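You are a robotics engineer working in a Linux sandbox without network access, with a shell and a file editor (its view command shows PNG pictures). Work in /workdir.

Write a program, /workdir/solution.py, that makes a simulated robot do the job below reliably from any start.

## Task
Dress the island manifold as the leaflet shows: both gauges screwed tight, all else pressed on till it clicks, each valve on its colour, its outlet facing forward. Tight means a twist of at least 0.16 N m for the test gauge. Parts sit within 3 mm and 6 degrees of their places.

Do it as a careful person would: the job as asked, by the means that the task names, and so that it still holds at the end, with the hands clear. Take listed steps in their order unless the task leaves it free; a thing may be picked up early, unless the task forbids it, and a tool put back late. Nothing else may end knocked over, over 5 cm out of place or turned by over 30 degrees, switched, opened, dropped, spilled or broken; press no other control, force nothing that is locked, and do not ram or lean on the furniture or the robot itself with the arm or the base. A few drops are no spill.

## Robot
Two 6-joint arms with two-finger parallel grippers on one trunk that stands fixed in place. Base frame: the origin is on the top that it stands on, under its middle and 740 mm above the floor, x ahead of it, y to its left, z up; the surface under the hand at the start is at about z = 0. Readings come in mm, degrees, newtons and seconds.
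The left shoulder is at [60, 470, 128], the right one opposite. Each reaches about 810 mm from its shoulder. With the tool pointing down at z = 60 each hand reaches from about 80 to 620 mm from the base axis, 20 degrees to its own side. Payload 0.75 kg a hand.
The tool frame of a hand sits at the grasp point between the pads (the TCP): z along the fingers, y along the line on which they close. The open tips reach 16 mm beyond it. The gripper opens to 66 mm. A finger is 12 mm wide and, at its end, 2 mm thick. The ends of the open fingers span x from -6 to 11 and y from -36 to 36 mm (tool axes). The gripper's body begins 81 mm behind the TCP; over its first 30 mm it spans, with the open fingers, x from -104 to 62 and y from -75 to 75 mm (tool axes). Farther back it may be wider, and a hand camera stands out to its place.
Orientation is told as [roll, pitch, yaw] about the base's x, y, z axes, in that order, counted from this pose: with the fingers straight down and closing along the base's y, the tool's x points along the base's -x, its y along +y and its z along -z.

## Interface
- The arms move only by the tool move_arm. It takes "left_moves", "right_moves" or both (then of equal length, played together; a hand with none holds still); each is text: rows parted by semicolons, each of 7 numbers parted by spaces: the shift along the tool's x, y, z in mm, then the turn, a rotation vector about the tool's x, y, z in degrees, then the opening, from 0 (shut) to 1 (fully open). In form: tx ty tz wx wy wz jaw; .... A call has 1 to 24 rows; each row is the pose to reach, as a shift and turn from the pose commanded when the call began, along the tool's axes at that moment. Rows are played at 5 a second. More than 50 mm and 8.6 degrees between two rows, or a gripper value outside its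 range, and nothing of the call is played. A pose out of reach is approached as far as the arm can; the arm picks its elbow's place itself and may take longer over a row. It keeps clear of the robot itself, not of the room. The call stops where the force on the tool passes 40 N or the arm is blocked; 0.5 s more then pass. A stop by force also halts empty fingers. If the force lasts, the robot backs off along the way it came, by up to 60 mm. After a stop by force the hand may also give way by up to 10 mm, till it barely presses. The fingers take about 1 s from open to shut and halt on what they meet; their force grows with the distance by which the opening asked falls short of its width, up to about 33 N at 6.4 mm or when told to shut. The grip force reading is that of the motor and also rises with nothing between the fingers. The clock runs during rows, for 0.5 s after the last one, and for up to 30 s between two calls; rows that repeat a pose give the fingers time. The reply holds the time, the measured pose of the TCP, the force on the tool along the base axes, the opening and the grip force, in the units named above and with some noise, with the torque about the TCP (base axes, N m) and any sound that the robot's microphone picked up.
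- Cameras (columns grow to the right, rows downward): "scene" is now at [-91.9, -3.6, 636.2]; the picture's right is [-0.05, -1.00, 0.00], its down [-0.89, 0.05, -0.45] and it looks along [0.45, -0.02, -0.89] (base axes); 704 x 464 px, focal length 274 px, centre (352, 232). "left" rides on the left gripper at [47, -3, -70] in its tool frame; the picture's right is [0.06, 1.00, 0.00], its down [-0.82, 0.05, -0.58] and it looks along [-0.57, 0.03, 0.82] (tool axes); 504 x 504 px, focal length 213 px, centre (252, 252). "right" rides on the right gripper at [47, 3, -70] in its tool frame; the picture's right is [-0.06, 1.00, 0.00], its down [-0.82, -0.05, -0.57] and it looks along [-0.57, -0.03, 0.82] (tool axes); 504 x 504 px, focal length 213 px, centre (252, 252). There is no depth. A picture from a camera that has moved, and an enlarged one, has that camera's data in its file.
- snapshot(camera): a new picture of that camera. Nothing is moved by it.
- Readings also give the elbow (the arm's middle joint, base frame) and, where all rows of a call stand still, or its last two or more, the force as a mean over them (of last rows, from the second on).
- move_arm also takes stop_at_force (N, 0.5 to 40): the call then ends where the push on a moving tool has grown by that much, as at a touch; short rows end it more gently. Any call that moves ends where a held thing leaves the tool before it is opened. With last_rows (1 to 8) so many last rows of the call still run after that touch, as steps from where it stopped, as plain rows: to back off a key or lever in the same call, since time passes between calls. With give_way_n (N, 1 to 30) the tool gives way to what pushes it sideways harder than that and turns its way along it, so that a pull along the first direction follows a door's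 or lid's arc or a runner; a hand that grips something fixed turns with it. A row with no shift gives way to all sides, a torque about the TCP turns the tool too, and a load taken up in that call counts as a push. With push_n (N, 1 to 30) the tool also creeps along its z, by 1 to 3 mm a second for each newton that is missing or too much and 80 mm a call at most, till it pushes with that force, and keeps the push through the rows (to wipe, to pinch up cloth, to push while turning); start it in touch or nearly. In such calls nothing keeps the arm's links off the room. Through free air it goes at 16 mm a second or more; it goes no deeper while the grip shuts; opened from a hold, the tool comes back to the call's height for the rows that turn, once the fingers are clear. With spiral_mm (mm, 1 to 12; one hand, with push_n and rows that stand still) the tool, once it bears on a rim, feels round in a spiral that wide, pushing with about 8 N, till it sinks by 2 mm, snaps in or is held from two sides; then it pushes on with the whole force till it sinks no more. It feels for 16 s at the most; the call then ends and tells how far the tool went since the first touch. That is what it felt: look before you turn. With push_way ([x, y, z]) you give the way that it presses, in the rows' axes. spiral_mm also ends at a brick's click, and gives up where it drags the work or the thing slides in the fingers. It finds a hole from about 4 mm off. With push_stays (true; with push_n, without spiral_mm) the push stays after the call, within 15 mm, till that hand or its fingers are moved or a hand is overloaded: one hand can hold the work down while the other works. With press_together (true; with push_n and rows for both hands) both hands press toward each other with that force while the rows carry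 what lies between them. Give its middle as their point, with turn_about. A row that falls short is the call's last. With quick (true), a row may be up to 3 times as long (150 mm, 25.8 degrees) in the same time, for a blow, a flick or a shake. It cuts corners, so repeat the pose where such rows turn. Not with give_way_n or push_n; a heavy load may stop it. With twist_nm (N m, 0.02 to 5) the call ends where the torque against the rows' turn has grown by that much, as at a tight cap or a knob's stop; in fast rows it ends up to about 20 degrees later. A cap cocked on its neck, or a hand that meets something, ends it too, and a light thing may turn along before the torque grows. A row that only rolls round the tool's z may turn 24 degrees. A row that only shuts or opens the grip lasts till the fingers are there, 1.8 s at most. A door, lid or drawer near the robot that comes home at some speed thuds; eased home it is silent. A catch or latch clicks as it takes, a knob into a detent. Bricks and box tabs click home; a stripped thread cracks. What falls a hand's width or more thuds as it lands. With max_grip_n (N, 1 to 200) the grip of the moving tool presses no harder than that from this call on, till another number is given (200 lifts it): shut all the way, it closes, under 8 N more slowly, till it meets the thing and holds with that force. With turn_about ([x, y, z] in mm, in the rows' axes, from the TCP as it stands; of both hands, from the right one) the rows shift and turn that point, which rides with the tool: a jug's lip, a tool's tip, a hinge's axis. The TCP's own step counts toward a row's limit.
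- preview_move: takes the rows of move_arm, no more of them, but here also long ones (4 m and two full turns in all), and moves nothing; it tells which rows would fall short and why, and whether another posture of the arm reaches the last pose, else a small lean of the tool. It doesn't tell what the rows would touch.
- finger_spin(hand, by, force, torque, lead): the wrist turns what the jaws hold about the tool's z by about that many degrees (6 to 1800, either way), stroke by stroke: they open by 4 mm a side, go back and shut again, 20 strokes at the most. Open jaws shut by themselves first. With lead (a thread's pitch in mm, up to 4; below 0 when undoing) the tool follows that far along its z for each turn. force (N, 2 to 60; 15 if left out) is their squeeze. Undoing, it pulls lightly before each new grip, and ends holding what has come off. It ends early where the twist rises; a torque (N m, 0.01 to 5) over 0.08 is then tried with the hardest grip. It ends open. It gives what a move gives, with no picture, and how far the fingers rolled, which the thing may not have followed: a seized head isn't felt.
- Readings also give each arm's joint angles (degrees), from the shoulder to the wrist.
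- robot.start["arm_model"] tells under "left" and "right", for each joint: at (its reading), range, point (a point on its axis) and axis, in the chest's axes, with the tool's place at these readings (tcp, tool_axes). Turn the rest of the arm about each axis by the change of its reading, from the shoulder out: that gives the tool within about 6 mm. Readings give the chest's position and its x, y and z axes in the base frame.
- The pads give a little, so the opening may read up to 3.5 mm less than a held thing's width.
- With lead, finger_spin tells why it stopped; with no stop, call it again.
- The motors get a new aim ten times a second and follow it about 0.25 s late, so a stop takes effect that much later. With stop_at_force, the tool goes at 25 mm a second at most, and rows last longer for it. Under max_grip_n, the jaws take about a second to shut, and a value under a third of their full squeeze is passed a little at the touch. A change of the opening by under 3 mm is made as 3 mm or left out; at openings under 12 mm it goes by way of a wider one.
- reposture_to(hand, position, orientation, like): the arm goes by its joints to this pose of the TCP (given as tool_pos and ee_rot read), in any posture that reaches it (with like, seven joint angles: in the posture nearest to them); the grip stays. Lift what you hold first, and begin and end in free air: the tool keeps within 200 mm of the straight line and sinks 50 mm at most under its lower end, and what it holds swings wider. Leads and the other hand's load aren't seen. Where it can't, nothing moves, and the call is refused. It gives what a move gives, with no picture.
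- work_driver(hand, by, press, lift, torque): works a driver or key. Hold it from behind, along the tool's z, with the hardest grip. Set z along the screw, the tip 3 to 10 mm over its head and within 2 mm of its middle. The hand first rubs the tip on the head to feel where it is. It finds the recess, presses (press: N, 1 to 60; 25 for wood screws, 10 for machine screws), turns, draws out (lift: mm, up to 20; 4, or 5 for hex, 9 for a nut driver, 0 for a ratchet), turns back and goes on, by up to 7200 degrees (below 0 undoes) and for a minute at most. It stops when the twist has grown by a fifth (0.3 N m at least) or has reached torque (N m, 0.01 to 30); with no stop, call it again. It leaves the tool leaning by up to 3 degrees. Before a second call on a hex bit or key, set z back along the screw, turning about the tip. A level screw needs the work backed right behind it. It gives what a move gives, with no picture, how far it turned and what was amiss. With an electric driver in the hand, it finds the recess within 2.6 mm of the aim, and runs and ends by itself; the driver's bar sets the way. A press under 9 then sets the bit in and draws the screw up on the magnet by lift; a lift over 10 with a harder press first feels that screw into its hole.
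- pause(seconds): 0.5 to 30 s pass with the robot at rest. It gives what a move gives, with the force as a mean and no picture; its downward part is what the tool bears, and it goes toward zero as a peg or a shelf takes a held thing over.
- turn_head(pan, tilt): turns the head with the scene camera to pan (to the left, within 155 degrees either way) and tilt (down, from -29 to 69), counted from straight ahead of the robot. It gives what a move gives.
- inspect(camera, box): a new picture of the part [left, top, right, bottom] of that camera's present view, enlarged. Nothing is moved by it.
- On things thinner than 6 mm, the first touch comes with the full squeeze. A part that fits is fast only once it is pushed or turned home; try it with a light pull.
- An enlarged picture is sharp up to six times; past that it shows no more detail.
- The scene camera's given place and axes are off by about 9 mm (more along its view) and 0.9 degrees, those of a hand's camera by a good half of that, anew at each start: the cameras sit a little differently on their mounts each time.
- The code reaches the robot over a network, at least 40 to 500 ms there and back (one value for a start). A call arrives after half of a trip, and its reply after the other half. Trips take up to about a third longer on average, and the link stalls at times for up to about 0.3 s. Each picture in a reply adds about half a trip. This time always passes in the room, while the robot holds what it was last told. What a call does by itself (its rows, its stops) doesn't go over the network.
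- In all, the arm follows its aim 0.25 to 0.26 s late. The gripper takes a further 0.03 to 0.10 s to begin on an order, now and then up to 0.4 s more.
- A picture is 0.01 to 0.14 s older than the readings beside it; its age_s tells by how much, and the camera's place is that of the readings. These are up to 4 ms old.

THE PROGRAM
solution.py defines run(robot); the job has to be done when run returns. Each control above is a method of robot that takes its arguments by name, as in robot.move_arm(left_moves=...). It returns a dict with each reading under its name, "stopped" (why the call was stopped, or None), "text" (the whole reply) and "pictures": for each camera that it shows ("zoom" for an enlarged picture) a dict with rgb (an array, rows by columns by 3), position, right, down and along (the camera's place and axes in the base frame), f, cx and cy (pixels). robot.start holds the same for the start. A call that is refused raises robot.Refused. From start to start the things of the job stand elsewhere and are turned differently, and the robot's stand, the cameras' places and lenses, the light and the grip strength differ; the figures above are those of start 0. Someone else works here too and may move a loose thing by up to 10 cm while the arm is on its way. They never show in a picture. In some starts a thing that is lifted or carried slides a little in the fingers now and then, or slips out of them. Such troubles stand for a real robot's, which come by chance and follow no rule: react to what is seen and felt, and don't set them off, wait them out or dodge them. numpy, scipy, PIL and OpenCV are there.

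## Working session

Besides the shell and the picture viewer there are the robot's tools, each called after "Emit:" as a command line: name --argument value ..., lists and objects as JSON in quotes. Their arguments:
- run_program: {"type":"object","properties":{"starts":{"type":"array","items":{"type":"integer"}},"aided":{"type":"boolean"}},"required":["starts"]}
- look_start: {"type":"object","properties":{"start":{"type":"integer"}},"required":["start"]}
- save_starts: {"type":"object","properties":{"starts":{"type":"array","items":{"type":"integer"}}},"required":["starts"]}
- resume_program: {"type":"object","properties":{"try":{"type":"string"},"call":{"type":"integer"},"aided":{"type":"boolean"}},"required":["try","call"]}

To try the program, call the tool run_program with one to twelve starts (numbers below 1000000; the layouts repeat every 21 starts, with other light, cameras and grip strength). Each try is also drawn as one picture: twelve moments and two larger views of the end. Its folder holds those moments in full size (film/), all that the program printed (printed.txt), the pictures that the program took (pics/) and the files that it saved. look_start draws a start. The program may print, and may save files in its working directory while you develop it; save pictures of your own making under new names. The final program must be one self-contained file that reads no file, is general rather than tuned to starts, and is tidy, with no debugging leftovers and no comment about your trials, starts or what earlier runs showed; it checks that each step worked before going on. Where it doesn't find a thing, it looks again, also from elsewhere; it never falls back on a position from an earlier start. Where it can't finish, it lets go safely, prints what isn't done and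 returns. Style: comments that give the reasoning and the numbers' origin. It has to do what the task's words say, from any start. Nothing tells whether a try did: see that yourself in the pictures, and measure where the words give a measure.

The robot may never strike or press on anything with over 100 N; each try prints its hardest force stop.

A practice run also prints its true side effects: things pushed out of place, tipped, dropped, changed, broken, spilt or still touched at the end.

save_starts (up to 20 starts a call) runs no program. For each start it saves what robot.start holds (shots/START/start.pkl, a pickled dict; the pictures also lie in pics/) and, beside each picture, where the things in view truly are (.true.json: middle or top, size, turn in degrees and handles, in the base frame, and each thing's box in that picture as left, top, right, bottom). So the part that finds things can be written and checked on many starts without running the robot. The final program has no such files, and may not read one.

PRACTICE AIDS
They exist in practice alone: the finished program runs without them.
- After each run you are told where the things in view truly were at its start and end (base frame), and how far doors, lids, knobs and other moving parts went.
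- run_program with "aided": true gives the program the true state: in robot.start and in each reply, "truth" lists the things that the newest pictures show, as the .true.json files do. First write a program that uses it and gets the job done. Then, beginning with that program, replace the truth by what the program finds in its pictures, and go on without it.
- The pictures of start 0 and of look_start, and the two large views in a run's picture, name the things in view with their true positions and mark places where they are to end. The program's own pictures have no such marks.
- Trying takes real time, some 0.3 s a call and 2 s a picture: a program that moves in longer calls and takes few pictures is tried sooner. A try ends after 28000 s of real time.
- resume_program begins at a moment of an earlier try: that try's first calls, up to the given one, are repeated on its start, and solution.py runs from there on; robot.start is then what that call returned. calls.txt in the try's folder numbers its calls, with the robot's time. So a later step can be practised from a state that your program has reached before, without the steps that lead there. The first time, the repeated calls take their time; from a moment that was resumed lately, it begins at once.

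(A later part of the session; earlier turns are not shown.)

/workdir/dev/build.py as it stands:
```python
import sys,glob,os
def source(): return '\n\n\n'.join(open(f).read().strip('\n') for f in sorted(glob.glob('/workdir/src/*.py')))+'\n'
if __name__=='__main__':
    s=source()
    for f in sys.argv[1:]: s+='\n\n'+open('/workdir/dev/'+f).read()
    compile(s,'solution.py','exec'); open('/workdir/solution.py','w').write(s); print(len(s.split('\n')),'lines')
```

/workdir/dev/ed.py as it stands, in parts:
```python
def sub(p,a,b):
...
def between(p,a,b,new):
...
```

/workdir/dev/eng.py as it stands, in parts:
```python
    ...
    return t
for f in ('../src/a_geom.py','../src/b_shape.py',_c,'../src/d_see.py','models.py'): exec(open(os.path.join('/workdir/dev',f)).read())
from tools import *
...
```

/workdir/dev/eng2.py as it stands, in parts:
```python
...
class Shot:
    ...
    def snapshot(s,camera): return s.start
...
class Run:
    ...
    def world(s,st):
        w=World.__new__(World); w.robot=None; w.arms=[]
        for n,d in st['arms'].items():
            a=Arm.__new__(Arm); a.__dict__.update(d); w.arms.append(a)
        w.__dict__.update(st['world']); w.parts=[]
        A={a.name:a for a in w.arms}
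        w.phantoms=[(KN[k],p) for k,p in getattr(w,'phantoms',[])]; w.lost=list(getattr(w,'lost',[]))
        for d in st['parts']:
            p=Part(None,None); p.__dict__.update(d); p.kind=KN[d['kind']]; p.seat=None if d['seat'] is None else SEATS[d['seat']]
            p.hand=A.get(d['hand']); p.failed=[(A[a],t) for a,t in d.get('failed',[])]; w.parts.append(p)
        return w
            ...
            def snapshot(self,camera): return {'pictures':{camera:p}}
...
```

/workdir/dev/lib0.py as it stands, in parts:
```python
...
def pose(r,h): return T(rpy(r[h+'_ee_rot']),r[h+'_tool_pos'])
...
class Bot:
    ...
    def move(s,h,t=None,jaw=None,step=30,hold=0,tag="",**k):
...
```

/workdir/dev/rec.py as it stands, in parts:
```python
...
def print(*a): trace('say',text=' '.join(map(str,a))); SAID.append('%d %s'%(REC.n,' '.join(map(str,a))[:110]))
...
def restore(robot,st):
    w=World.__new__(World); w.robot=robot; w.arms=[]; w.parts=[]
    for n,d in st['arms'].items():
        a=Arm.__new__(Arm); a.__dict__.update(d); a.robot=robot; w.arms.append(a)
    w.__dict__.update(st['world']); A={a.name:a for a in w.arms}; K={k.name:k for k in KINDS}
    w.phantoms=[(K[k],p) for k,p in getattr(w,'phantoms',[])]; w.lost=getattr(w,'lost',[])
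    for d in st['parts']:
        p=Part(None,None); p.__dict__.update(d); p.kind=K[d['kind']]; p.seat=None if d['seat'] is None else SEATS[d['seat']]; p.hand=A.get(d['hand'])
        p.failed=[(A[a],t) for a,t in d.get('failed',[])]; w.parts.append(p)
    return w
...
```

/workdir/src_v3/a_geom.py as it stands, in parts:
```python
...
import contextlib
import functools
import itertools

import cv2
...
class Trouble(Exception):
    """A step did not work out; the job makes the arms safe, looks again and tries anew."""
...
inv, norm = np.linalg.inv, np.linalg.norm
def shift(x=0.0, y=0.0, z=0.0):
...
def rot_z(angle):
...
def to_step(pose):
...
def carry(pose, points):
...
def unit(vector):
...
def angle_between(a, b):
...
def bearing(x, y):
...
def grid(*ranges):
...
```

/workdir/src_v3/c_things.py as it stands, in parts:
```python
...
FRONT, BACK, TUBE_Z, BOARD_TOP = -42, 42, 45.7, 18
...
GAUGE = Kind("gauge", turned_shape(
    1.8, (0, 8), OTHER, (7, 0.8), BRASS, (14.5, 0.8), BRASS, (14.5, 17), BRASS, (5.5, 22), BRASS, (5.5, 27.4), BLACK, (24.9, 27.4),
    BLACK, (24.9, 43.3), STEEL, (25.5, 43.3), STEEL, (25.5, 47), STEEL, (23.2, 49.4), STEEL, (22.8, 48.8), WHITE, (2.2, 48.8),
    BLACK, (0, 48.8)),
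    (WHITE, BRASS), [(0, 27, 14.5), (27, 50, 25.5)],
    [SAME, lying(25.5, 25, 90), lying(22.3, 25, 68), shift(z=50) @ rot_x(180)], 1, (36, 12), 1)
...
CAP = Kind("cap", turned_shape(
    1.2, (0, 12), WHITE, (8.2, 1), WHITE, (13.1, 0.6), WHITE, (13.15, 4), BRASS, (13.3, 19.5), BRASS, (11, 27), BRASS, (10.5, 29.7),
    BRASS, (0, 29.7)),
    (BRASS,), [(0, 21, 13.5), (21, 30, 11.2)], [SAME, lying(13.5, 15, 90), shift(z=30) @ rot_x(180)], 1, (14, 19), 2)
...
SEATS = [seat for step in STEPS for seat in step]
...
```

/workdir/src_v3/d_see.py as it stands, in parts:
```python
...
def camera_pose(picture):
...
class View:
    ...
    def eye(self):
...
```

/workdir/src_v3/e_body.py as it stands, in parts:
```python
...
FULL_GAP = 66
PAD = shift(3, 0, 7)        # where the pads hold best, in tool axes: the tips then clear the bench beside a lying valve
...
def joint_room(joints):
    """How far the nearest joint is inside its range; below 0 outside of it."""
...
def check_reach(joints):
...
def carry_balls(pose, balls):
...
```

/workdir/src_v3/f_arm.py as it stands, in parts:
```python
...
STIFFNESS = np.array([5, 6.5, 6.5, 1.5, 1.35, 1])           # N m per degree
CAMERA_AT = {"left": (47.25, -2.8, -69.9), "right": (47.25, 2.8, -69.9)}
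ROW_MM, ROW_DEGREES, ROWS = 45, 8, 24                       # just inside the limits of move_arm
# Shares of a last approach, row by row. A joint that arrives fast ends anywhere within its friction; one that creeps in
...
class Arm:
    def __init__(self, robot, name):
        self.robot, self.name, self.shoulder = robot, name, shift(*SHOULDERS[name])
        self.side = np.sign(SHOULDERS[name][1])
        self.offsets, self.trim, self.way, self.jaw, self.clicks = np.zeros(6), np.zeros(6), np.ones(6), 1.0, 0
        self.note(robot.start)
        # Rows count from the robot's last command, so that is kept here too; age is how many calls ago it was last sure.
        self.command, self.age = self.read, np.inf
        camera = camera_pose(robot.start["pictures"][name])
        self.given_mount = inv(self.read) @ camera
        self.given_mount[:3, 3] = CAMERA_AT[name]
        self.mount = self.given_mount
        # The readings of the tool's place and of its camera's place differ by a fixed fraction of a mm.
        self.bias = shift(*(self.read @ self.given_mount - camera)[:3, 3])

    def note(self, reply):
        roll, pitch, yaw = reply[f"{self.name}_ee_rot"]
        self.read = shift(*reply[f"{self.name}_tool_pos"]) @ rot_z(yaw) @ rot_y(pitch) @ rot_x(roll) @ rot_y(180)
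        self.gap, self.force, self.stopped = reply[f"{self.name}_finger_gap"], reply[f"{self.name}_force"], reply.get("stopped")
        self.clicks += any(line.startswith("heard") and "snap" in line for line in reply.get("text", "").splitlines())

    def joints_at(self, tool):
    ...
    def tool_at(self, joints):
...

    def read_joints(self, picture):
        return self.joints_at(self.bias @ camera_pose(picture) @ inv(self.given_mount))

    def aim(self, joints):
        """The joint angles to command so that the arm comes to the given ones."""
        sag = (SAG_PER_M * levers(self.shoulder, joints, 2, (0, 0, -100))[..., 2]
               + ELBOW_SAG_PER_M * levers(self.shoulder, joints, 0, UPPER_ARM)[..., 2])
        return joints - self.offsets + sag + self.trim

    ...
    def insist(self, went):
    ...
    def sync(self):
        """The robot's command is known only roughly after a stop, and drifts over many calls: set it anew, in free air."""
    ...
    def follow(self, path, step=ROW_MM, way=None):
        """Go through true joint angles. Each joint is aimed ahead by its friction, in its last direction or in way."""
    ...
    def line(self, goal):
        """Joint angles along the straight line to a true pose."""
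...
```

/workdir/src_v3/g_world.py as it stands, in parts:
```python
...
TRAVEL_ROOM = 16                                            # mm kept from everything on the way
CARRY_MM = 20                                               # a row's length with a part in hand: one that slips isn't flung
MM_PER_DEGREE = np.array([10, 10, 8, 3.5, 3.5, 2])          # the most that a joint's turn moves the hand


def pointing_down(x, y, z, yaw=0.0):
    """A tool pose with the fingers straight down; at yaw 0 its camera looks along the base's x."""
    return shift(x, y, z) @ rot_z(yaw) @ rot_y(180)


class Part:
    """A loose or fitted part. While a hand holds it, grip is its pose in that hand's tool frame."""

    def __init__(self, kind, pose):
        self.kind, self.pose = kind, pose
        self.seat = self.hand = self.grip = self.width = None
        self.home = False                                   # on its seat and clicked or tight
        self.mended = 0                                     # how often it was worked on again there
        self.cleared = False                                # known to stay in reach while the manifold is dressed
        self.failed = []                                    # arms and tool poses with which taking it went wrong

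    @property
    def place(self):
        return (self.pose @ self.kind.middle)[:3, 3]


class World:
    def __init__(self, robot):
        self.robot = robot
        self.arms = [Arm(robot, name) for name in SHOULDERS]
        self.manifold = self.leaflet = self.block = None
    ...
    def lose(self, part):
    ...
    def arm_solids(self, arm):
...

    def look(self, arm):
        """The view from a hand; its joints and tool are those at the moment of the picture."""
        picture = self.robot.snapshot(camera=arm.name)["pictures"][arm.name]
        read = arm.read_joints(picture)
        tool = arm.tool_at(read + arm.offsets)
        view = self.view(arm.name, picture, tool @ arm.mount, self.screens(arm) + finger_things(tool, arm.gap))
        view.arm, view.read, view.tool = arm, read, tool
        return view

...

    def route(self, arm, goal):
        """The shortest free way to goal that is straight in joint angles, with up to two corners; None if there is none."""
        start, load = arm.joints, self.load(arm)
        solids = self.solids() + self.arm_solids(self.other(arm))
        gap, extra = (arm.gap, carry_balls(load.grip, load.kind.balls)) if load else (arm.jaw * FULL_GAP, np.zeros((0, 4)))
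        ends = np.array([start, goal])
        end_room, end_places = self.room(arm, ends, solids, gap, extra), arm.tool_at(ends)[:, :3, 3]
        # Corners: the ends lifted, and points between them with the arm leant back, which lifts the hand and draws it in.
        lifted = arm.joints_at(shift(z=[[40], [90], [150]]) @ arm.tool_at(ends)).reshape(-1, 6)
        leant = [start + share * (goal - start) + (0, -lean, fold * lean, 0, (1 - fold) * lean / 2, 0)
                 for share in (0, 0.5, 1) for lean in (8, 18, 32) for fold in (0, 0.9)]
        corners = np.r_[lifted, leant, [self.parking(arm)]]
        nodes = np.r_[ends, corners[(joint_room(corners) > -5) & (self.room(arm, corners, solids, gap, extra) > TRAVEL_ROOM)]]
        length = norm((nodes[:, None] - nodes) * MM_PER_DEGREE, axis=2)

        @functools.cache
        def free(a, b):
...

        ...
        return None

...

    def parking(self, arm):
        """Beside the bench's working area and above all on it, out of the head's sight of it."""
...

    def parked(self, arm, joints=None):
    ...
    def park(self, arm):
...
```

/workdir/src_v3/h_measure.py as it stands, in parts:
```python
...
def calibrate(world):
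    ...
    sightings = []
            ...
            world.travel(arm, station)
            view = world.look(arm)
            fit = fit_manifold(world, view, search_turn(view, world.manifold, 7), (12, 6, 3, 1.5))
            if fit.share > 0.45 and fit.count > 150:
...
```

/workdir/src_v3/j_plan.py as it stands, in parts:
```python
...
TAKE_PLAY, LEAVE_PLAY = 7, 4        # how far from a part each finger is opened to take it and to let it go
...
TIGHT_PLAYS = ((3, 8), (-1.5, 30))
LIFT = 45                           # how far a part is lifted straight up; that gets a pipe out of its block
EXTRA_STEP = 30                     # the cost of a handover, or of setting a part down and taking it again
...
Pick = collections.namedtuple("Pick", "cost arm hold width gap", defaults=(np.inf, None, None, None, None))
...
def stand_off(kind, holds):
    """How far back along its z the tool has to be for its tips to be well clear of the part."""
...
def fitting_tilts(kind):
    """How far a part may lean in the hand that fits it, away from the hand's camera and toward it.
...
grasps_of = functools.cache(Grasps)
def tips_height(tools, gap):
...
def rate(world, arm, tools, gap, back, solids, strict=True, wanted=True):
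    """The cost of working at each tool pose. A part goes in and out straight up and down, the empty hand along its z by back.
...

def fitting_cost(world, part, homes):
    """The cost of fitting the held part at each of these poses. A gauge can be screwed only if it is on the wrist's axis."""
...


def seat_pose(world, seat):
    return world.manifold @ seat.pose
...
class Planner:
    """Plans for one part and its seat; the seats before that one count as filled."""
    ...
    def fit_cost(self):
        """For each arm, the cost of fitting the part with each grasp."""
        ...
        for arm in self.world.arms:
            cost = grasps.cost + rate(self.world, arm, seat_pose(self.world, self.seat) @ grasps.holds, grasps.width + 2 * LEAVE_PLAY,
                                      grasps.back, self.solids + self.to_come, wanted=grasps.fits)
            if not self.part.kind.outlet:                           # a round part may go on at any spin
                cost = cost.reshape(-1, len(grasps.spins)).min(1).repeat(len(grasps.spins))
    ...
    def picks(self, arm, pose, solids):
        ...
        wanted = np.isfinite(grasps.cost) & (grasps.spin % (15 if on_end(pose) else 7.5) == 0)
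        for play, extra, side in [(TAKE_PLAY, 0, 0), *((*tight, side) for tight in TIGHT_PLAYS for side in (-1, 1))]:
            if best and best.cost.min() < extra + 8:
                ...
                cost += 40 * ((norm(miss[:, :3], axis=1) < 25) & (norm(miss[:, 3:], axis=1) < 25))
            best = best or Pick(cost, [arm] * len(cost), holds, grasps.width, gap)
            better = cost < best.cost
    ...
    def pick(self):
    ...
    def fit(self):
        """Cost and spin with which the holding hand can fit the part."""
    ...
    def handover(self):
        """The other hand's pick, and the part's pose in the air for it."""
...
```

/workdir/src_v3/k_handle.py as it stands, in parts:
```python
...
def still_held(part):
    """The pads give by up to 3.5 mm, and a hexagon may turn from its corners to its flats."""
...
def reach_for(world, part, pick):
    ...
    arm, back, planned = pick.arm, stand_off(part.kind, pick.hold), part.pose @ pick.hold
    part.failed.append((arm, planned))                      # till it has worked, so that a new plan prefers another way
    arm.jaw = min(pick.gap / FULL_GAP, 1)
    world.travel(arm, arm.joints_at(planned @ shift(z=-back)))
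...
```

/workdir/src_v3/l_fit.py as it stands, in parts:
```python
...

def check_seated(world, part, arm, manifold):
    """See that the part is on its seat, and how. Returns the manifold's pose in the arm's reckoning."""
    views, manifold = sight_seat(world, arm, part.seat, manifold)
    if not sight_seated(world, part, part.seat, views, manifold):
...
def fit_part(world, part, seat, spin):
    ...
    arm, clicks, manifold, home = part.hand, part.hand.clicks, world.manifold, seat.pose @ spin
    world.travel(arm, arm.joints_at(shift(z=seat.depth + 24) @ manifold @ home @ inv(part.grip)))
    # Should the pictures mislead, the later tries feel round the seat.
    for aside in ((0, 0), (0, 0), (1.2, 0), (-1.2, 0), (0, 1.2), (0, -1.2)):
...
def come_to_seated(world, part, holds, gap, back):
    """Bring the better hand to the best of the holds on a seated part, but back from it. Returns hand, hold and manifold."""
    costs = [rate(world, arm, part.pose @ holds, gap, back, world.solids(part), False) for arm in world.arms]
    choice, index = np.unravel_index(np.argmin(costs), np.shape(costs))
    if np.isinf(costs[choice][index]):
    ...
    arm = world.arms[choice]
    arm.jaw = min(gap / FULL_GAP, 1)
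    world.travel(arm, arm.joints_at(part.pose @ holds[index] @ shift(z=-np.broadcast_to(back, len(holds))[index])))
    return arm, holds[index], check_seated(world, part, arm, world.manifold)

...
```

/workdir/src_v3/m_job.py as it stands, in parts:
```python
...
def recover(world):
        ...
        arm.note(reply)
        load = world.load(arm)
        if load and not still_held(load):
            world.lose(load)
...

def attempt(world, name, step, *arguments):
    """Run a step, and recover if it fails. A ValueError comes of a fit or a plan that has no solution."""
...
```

```bash
cd /workdir/dev; export OMP_NUM_THREADS=1 OPENBLAS_NUM_THREADS=1; cat > /tmp/e.py <<'E'
from ed import *
# 1. the camera's place against the readings
sub('f_arm.py','''CAMERA_AT = {"left": (47.25, -2.8, -69.9), "right": (47.25, 2.8, -69.9)}
''','')
between('f_arm.py','        camera = camera_pose(robot.start["pictures"][name])','    def note(self, reply):','''        self.mount = self.given_mount = inv(self.read) @ camera_pose(robot.start["pictures"][name])
        self.sums = 0.01 * np.eye(6, 7)                     # for learn_camera; 0.01 is (0.2 mm of noise / 2 mm to expect) squared

''')
between('f_arm.py','    def read_joints(self, picture):','    def aim(self','''    def learn_camera(self, picture):
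        """A camera's given place is off the tool's fresh reading by two fixed steps: one in the tool's axes, one in the base's."""
        terms = np.c_[self.read[:3, :3], np.eye(3)]
        self.sums += terms.T @ np.c_[terms, (camera_pose(picture) - self.read @ self.given_mount)[:3, 3]]

    def read_joints(self, picture):
        """What the joints read when the picture was taken: an arm may have crept on since its last move."""
        in_tool, in_base = np.linalg.solve(self.sums[:, :6], self.sums[:, 6]).reshape(2, 3)
        return self.joints_at(shift(*-in_base) @ camera_pose(picture) @ inv(shift(*in_tool) @ self.given_mount))

''')
sub('g_world.py','''    def look(self, arm):
        """The view from a hand; its joints and tool are those at the moment of the picture."""
        picture = self.robot.snapshot(camera=arm.name)["pictures"][arm.name]
''','''    def look(self, arm, learn=False):
        """The view from a hand; its joints and tool are those at the moment of the picture."""
        picture = self.robot.snapshot(camera=arm.name)["pictures"][arm.name]
        if learn:
            arm.learn_camera(picture)
''')
sub('h_measure.py','            view = world.look(arm)\n','            view = world.look(arm, learn=True)\n')
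# 2. ways
sub('a_geom.py','import functools\n','import functools\nimport heapq\n')
between('g_world.py','    def route(self, arm, goal):','    def parking(self','''    def way_room(self, arm):
        """A function that gives the arm's clearance from everything, with its load, at each set of joint angles."""
        load, solids = self.load(arm), self.solids() + self.arm_solids(self.other(arm))
        gap, extra = (arm.gap, carry_balls(load.grip, load.kind.balls)) if load else (arm.jaw * FULL_GAP, np.zeros((0, 4)))
        return lambda joints: self.room(arm, joints, solids, gap, extra)

    def route(self, arm, goal):
        """The corners of the shortest free way to goal that is straight in joint angles between them; None if there is none."""
        room, ends = self.way_room(arm), np.array([arm.joints, goal])
        end_room, end_places = room(ends), arm.tool_at(ends)[:, :3, 3]

        def free(*stretch):
            joints = np.linspace(stretch[0], stretch[-1], int(norm((stretch[-1] - stretch[0]) * MM_PER_DEGREE) / 15) + 2)
            away = norm(arm.tool_at(joints)[:, None, :3, 3] - end_places, axis=2)
            # An end may be closer to things than the way should be; then the room has to grow from there.
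            return np.all(room(joints) >= np.minimum(TRAVEL_ROOM, np.min(end_room - 2 + 0.15 * away, 1)))

        # Corners: the ends lifted, and points between them with the arm leant back, which lifts the hand and draws it in.
        lifted = arm.joints_at(shift(z=[[40], [90], [150]]) @ arm.tool_at(ends)).reshape(-1, 6)
        leant = [ends[0] + share * (goal - ends[0]) + (0, -lean, fold * lean, 0, (1 - fold) * lean / 2, 0)
                 for share in (0, 0.5, 1) for lean in (8, 18, 32) for fold in (0, 0.9)]
        # Out of a nook, chance corners round the ends may find a way where those don't.
        strewn = (ends + CHANCE.normal(size=(80, 2, 6)) * np.linspace(15, 100, 80)[:, None, None] / MM_PER_DEGREE).reshape(-1, 6)
        for corners in (np.r_[lifted, leant, [self.parking(arm)]], np.r_[lifted, leant, [self.parking(arm)], strewn]):
            nodes = np.r_[ends, corners[(joint_room(corners) > -5) & (room(corners) > min(TRAVEL_ROOM, end_room.min()))]]
            if way := shortest_way(nodes, free):
                return nodes[way]
        return None

    def travel(self, arm, goal):
        """Take the arm to these joint angles. Only one works at a time: the other is parked, unless it holds something."""
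        check_reach(goal)
        other = self.other(arm)
        if not self.load(other) and not self.parked(arm, goal):
            with contextlib.suppress(Trouble):              # this arm may be in the way of that
                self.park(other)
        corners = self.route(arm, goal)
        if corners is None:
            raise Trouble(f"the {arm.name} arm finds no free way")
        arm.trim = np.zeros(6)
        arm.sync()
        for corner in corners:                              # a call each: the arm trails its rows and would cut the corners
            arm.insist(arm.follow(corner, CARRY_MM if self.load(arm) else ROW_MM))

    def back_off(self, arm):
        """If the hand is close to things, draw it up or back along its fingers, whichever is the freer way out."""
        room = self.way_room(arm)
        now = room(arm.joints[None])[0]
        paths = [arm.line(goal) for goal in (shift(z=30) @ arm.tool, arm.tool @ shift(z=-30))[:1 if self.load(arm) else 2]]
        paths = [path for path in paths if joint_room(path).min() > -5 and room(path).min() > now - 2]
        if now < TRAVEL_ROOM and paths:
            arm.insist(arm.follow(max(paths, key=lambda path: room(path).sum()), 15))

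''')
sub('g_world.py','''MM_PER_DEGREE = np.array([10, 10, 8, 3.5, 3.5, 2])          # the most that a joint's turn moves the hand
''','''MM_PER_DEGREE = np.array([10, 10, 8, 3.5, 3.5, 2])          # the most that a joint's turn moves the hand
CHANCE = np.random.default_rng(0)


def shortest_way(nodes, free):
    """The nodes that lead from the first to the second, by an A* search that tests a stretch only when its turn comes."""
    length = norm((nodes[:, None] - nodes) * MM_PER_DEGREE, axis=2)
    ways, reached = [(0, 0, [0])], set()
    while ways:
        _, gone, way = heapq.heappop(ways)
        if way[-1] not in reached and free(*nodes[way[-2:]]):
            if way[-1] == 1:
                return way[1:]
            reached.add(way[-1])
            for node, more in enumerate(gone + length[way[-1]] + 40):       # the halt at a corner is worth 40 mm
                heapq.heappush(ways, (more + length[node, 1], more, way + [node]))
    return None
''')
between('m_job.py','''        load = world.load(arm)
        if load and not still_held(load):''','def attempt(','''        if (load := world.load(arm)) and not still_held(load):
            world.lose(load)
        with contextlib.suppress(Trouble, world.robot.Refused):
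            world.back_off(arm)


''')
# 3. failures are remembered
sub('g_world.py','''        self.failed = []                                    # arms and tool poses with which taking it went wrong
''','''        self.failed = []                                    # arms and tool poses with which work on it went wrong
''')
sub('g_world.py','''        return (self.pose @ self.kind.middle)[:3, 3]
''','''        return (self.pose @ self.kind.middle)[:3, 3]

    def shunned(self, arm, tools):
        """A cost for the tool poses that are like one that failed, so that a new plan prefers another way."""
        misses = [to_step(inv(tool) @ tools).reshape(-1, 2, 3) for hand, tool in self.failed if hand is arm]
        return sum(40 * np.all(norm(miss, axis=2) < 25, 1) for miss in misses)
''')
sub('k_handle.py','''    part.failed.append((arm, planned))                      # till it has worked, so that a new plan prefers another way
''','''    part.failed.append((arm, planned))                      # till it has worked
''')
between('j_plan.py','def fitting_cost(','def seat_pose','''def rate_at_seat(world, part, arm, tools, gap, back, solids, strict=False, wanted=True):
    """The same for work at a seat, where the hand steers by its camera: that has to see a good quarter of the two tubes."""
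    tubes = carry(world.manifold, grid((FRONT, BACK), range(-175, 176, 25), [TUBE_Z]))
    seen = carry(inv(shift(z=30) @ tools @ arm.mount), tubes)
    in_sight = np.mean(np.abs(seen[..., :2]).max(-1) < 1.1 * seen[..., 2], -1)             # the picture reaches 50 degrees to each side
    return part.shunned(arm, tools) + rate(world, arm, tools, gap, back, solids, strict, wanted & (in_sight > (0.28 if strict else 0.22)))


def fitting_cost(world, part, homes):
    """The cost of fitting the held part at each of these poses. To be pushed, its axis has to be well between the pads;
    to be screwed, on the wrist's."""
    hold = inv(part.grip)
    off_wrist = angle_between(part.grip[:3, 2], -Z) > 4 or norm(carry(part.grip, (0, 0, 36))[:2]) > 4
    if ((part.kind is GAUGE and off_wrist) or norm((hold @ PAD)[:2, 3]) > 6.5
            or bearing(-part.grip[2, 2], part.grip[0, 2]) > fitting_tilts(part.kind)[1] + 15):
        return np.full(len(homes), np.inf)
    return rate_at_seat(world, part, part.hand, homes @ hold, part.width + 2 * LEAVE_PLAY, stand_off(part.kind, hold), world.solids())


''')
sub('j_plan.py','''            cost = grasps.cost + rate(self.world, arm, seat_pose(self.world, self.seat) @ grasps.holds, grasps.width + 2 * LEAVE_PLAY,
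                                      grasps.back, self.solids + self.to_come, wanted=grasps.fits)
''','''            cost = grasps.cost + rate_at_seat(self.world, self.part, arm, seat_pose(self.world, self.seat) @ grasps.holds,
                                              grasps.width + 2 * LEAVE_PLAY, grasps.back, self.solids + self.to_come, True, grasps.fits)
''')
between('j_plan.py','        for play, extra, side in [(TAKE_PLAY','            best = best or Pick(','''        ways = [(TAKE_PLAY, 0, 0, 0), *((*tight, side, 0) for tight in TIGHT_PLAYS for side in (-1, 1))]
        outward = (pose @ self.part.kind.middle - arm.shoulder)[:3, 3] * (1, 1, 0)
        ways += [(LEAVE_PLAY, extra, 0, short) for short, extra in SHORT_PICKS if norm(outward) < 160]
        for play, extra, side, short in ways:
            if best and best.cost.min() < extra + 8:
                continue
            x, _, z = short * (unit(outward) @ (pose @ grasps.holds)[:, :3, :3]).T
            holds, gap = grasps.holds @ shift(x, side * (TAKE_PLAY - play) / 2, z), grasps.width + TAKE_PLAY + play
            # A hand that leans stays back, so that its lower tip clears the bench; the part is then held nearer the tips.
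            back = np.clip(1.1 * (floor + 2.2 - tips_height(pose @ holds, gap)), 0, 5.5)
            holds = holds @ shift(z=-back)
            cost = (grasps.cost + extra + 1.5 * back + self.part.shunned(arm, pose @ holds)
                    + rate(self.world, arm, pose @ holds, gap, grasps.back, solids, wanted=wanted))
''')
sub('j_plan.py','''LIFT = 45 ''','''# Beside its own turret a hand stops short of a part's middle and takes it with the very tips: by how much, and the cost of it.
SHORT_PICKS = ((3.5, 10), (7, 30), (10, 60))
LIFT = 45 ''')
sub('l_fit.py','''    world.travel(arm, arm.joints_at(shift(z=seat.depth + 24) @ manifold @ home @ inv(part.grip)))
''','''    part.failed.append((arm, manifold @ home @ inv(part.grip)))                 # till it has worked
    world.travel(arm, arm.joints_at(shift(z=seat.depth + 24) @ manifold @ home @ inv(part.grip)))
''')
sub('l_fit.py','''            check_seated(world, part, arm, manifold)
            return True
''','''            part.failed = []
            check_seated(world, part, arm, manifold)
            return True
''')
sub('l_fit.py','''    costs = [rate(world, arm, part.pose @ holds, gap, back, world.solids(part), False) for arm in world.arms]
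''','''    costs = [rate_at_seat(world, part, arm, part.pose @ holds, gap, back, world.solids(part)) for arm in world.arms]
''')
sub('l_fit.py','''    arm.jaw = min(gap / FULL_GAP, 1)
    world.travel(arm, arm.joints_at(part.pose @ holds[index]''','''    arm.jaw = min(gap / FULL_GAP, 1)
    part.failed.append((arm, part.pose @ holds[index]))     # if it has to come again, then another way
    world.travel(arm, arm.joints_at(part.pose @ holds[index]''')
E
python3 - <<'E'
import sys; sys.path.insert(0,'/workdir/dev'); exec(open('/tmp/e.py').read())
E
python3 - <<'E'
s=open('/workdir/dev/eng2.py').read()
s=s.replace("a=Arm.__new__(Arm); a.__dict__.update(d); w.arms.append(a)","a=Arm.__new__(Arm); a.__dict__.update(d); w.arms.append(a)\n            if 'sums' not in d: a.sums=np.eye(6,7); a.sums[3:,6]=-a.bias[:3,3]")
open('/workdir/dev/eng2.py','w').write(s)
s=open('/workdir/dev/rec.py').read()
s=s.replace("a.robot=robot; w.arms.append(a)","a.robot=robot; w.arms.append(a)\n        if 'sums' not in d: a.sums=np.eye(6,7); a.sums[3:,6]=-a.bias[:3,3]")
open('/workdir/dev/rec.py','w').write(s)
E
python3 t53.py | cut -c1-200 | head -4
cat > t50.py <<'E'
from eng2 import *
r=Run('029_start40')
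t=[t for t in r.T if t['tag']=='move' and t['seat']=='back cap'][0]
w=r.world(t['state'])
p=[p for p in w.parts if p.kind is CAP][0]; base=p.pose.copy(); a=w.arms[1]
tool=shift(93.2,-347.2)@rot_z(7)@grasps_of(CAP).holds[np.flatnonzero((grasps_of(CAP).tilt==30)&(grasps_of(CAP).spin==75))[0]]
print('read-true',norm(carry(a.tool_at(a.joints_at(tool)-a.offsets),(7,0,16))[:2]-(60,-470))-norm(carry(tool,(7,0,16))[:2]-(60,-470)))
for d in (5,0,-3,-6,-9):
    p.pose=shift(*(d*unit(base[:2,3]-(60,-470))))@base
    t0=time.time(); pk=Planner(w,p,SEATS[4]).pick()
    print(d,round(pk.cost),pk.arm and pk.arm.name,pk.gap, pk.arm and ((pk.hold@PAD)[:3,3].round(1), angle_between(pk.hold[:3,2],-Z).round(), a.joints_at(p.pose@pk.hold).round()),round(time.time()-t0,1))
E
python3 t50.py
```

```text
['stopped', 'text', 'taken', 'pics', 'n', 'name', 'args', 'tag', 'stack']
704 [68. 78. 50.] [74. 52. 54. 47. 89. 61.] [ 6. 89. 68.] room [13.] [8.] way False 4.4 left way True
721 [103.  73. 107.] [ 70.  60.  30.  49. 109.  67.] [ 11.  89. 186.] room [-11.] [30.] way True 2.1 left way True
733 [104.  73. 106.] [ 70.  60.  29.  49. 109.  67.] [ 13.  87. 300.] room [-12.] [30.] way True 1.4 left way True
read-true -7.211993847468605
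5 39 right 38.0 (array([ 0.9,  3.4, 19. ]), np.float64(15.0), array([ 77., -15., 150.,  -1.,  59.,  -4.])) 0.2
0 60 right 38.0 (array([ 1.8,  6.7, 14. ]), np.float64(15.0), array([ 77., -14., 151.,  -1.,  58.,  -4.])) 0.3
-3 90 right 38.0 (array([ 2.6,  9.6, 14. ]), np.float64(15.0), array([ 77., -14., 151.,  -1.,  58.,  -4.])) 0.3
-6 173 right 38.0 (array([ 2.6,  9.6, 14. ]), np.float64(30.0), array([ 78.,  -1., 144.,  -2.,  68.,  -2.])) 0.7Traceback (most recent call last):
  File "/workdir/dev/t50.py", line 11, in <module>
    print(d,round(pk.cost),pk.arm and pk.arm.name,pk.gap, pk.arm and ((pk.hold@PAD)[:3,3].round(1), angle_between(pk.hold[:3,2],-Z).round(), a.joints_at(p.pose@pk.hold).round()),round(time.time()-t0,1))
            ~~~~~^^^^^^^^^
OverflowError: cannot convert float infinity to integer
```

```bash
cd /workdir/dev; export OMP_NUM_THREADS=1 OPENBLAS_NUM_THREADS=1; cat > t56.py <<'E'
from eng2 import *
for d in ('029_start54','028_start35','029_start24'):
  r=Run(d)
  class R: start=r.start
  for name in ('left','right'):
    a=Arm(R,name); res=[]
    for e0,e in zip(r.L,r.L[1:]):
        if e['name']=='snapshot' and name in e['pics'] and e0.get(name+'_tool_pos'):
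            a.note(e0)
            if e['stack'][-2]=='calibrate': a.learn_camera(e['pics'][name])
            elif e['n']>45: res.append((a.tool_at(a.read_joints(e['pics'][name]))-a.read)[:3,3])
    res=np.array(res); print(d,name,np.linalg.solve(a.sums[:,:6],a.sums[:,6]),res.mean(0),res.std(0))
r=Run('029_start41')
t=[t for t in r.T if t['tag']=='move' and 916<=t['n']<=927]
for t in t:
    w=r.world(t['state']); seat=[s for s in SEATS if s.name==t['seat']][0]
    p=[p for p in w.parts if p.kind is seat.kind and not p.seat][0]; P=Planner(w,p,seat)
    if p.hand: print('fit',P.fit()[0],P.handover()[0].cost)
    else: pk=P.pick(); print(pk.cost,pk.arm.name,angle_between(pk.hold[:3,2],-Z),[c.min() for c in P.fit_cost.values()])
E
python3 t56.py; python3 build.py rec.py
```

```text
029_start54 left [ 0.29  0.4  -0.32  0.1  -0.5  -0.54] [ 0.03 -0.08  0.19] [0.18 0.18 0.27]
029_start54 right [ 1.59 -0.14 -0.51  1.55  0.02 -0.85] [-0.27  0.    0.05] [0.2  0.17 0.2 ]
028_start35 left [ 0.02  0.61 -0.38 -0.19 -0.57 -0.53] [-0.05  0.32 -0.03] [0.28 0.33 0.2 ]
028_start35 right [ 0.9   1.05 -0.68  0.7  -0.88 -0.39] [ 0.08 -0.05 -0.03] [0.26 0.24 0.23]
029_start24 left [-0.58  0.21  0.13 -0.38 -0.2  -0.05] [-0.02 -0.02  0.03] [0.19 0.15 0.19]
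029_start24 right [ 0.14  1.27 -1.46  0.25 -1.38 -1.43] [0.09 0.05 0.04] [0.2  0.18 0.18]
40.50158403704897 left 44.999999999999986 [np.float64(27.965587876288588), np.float64(7.250890528967318)]
fit 28.596824140500047 inf
2592 lines
```

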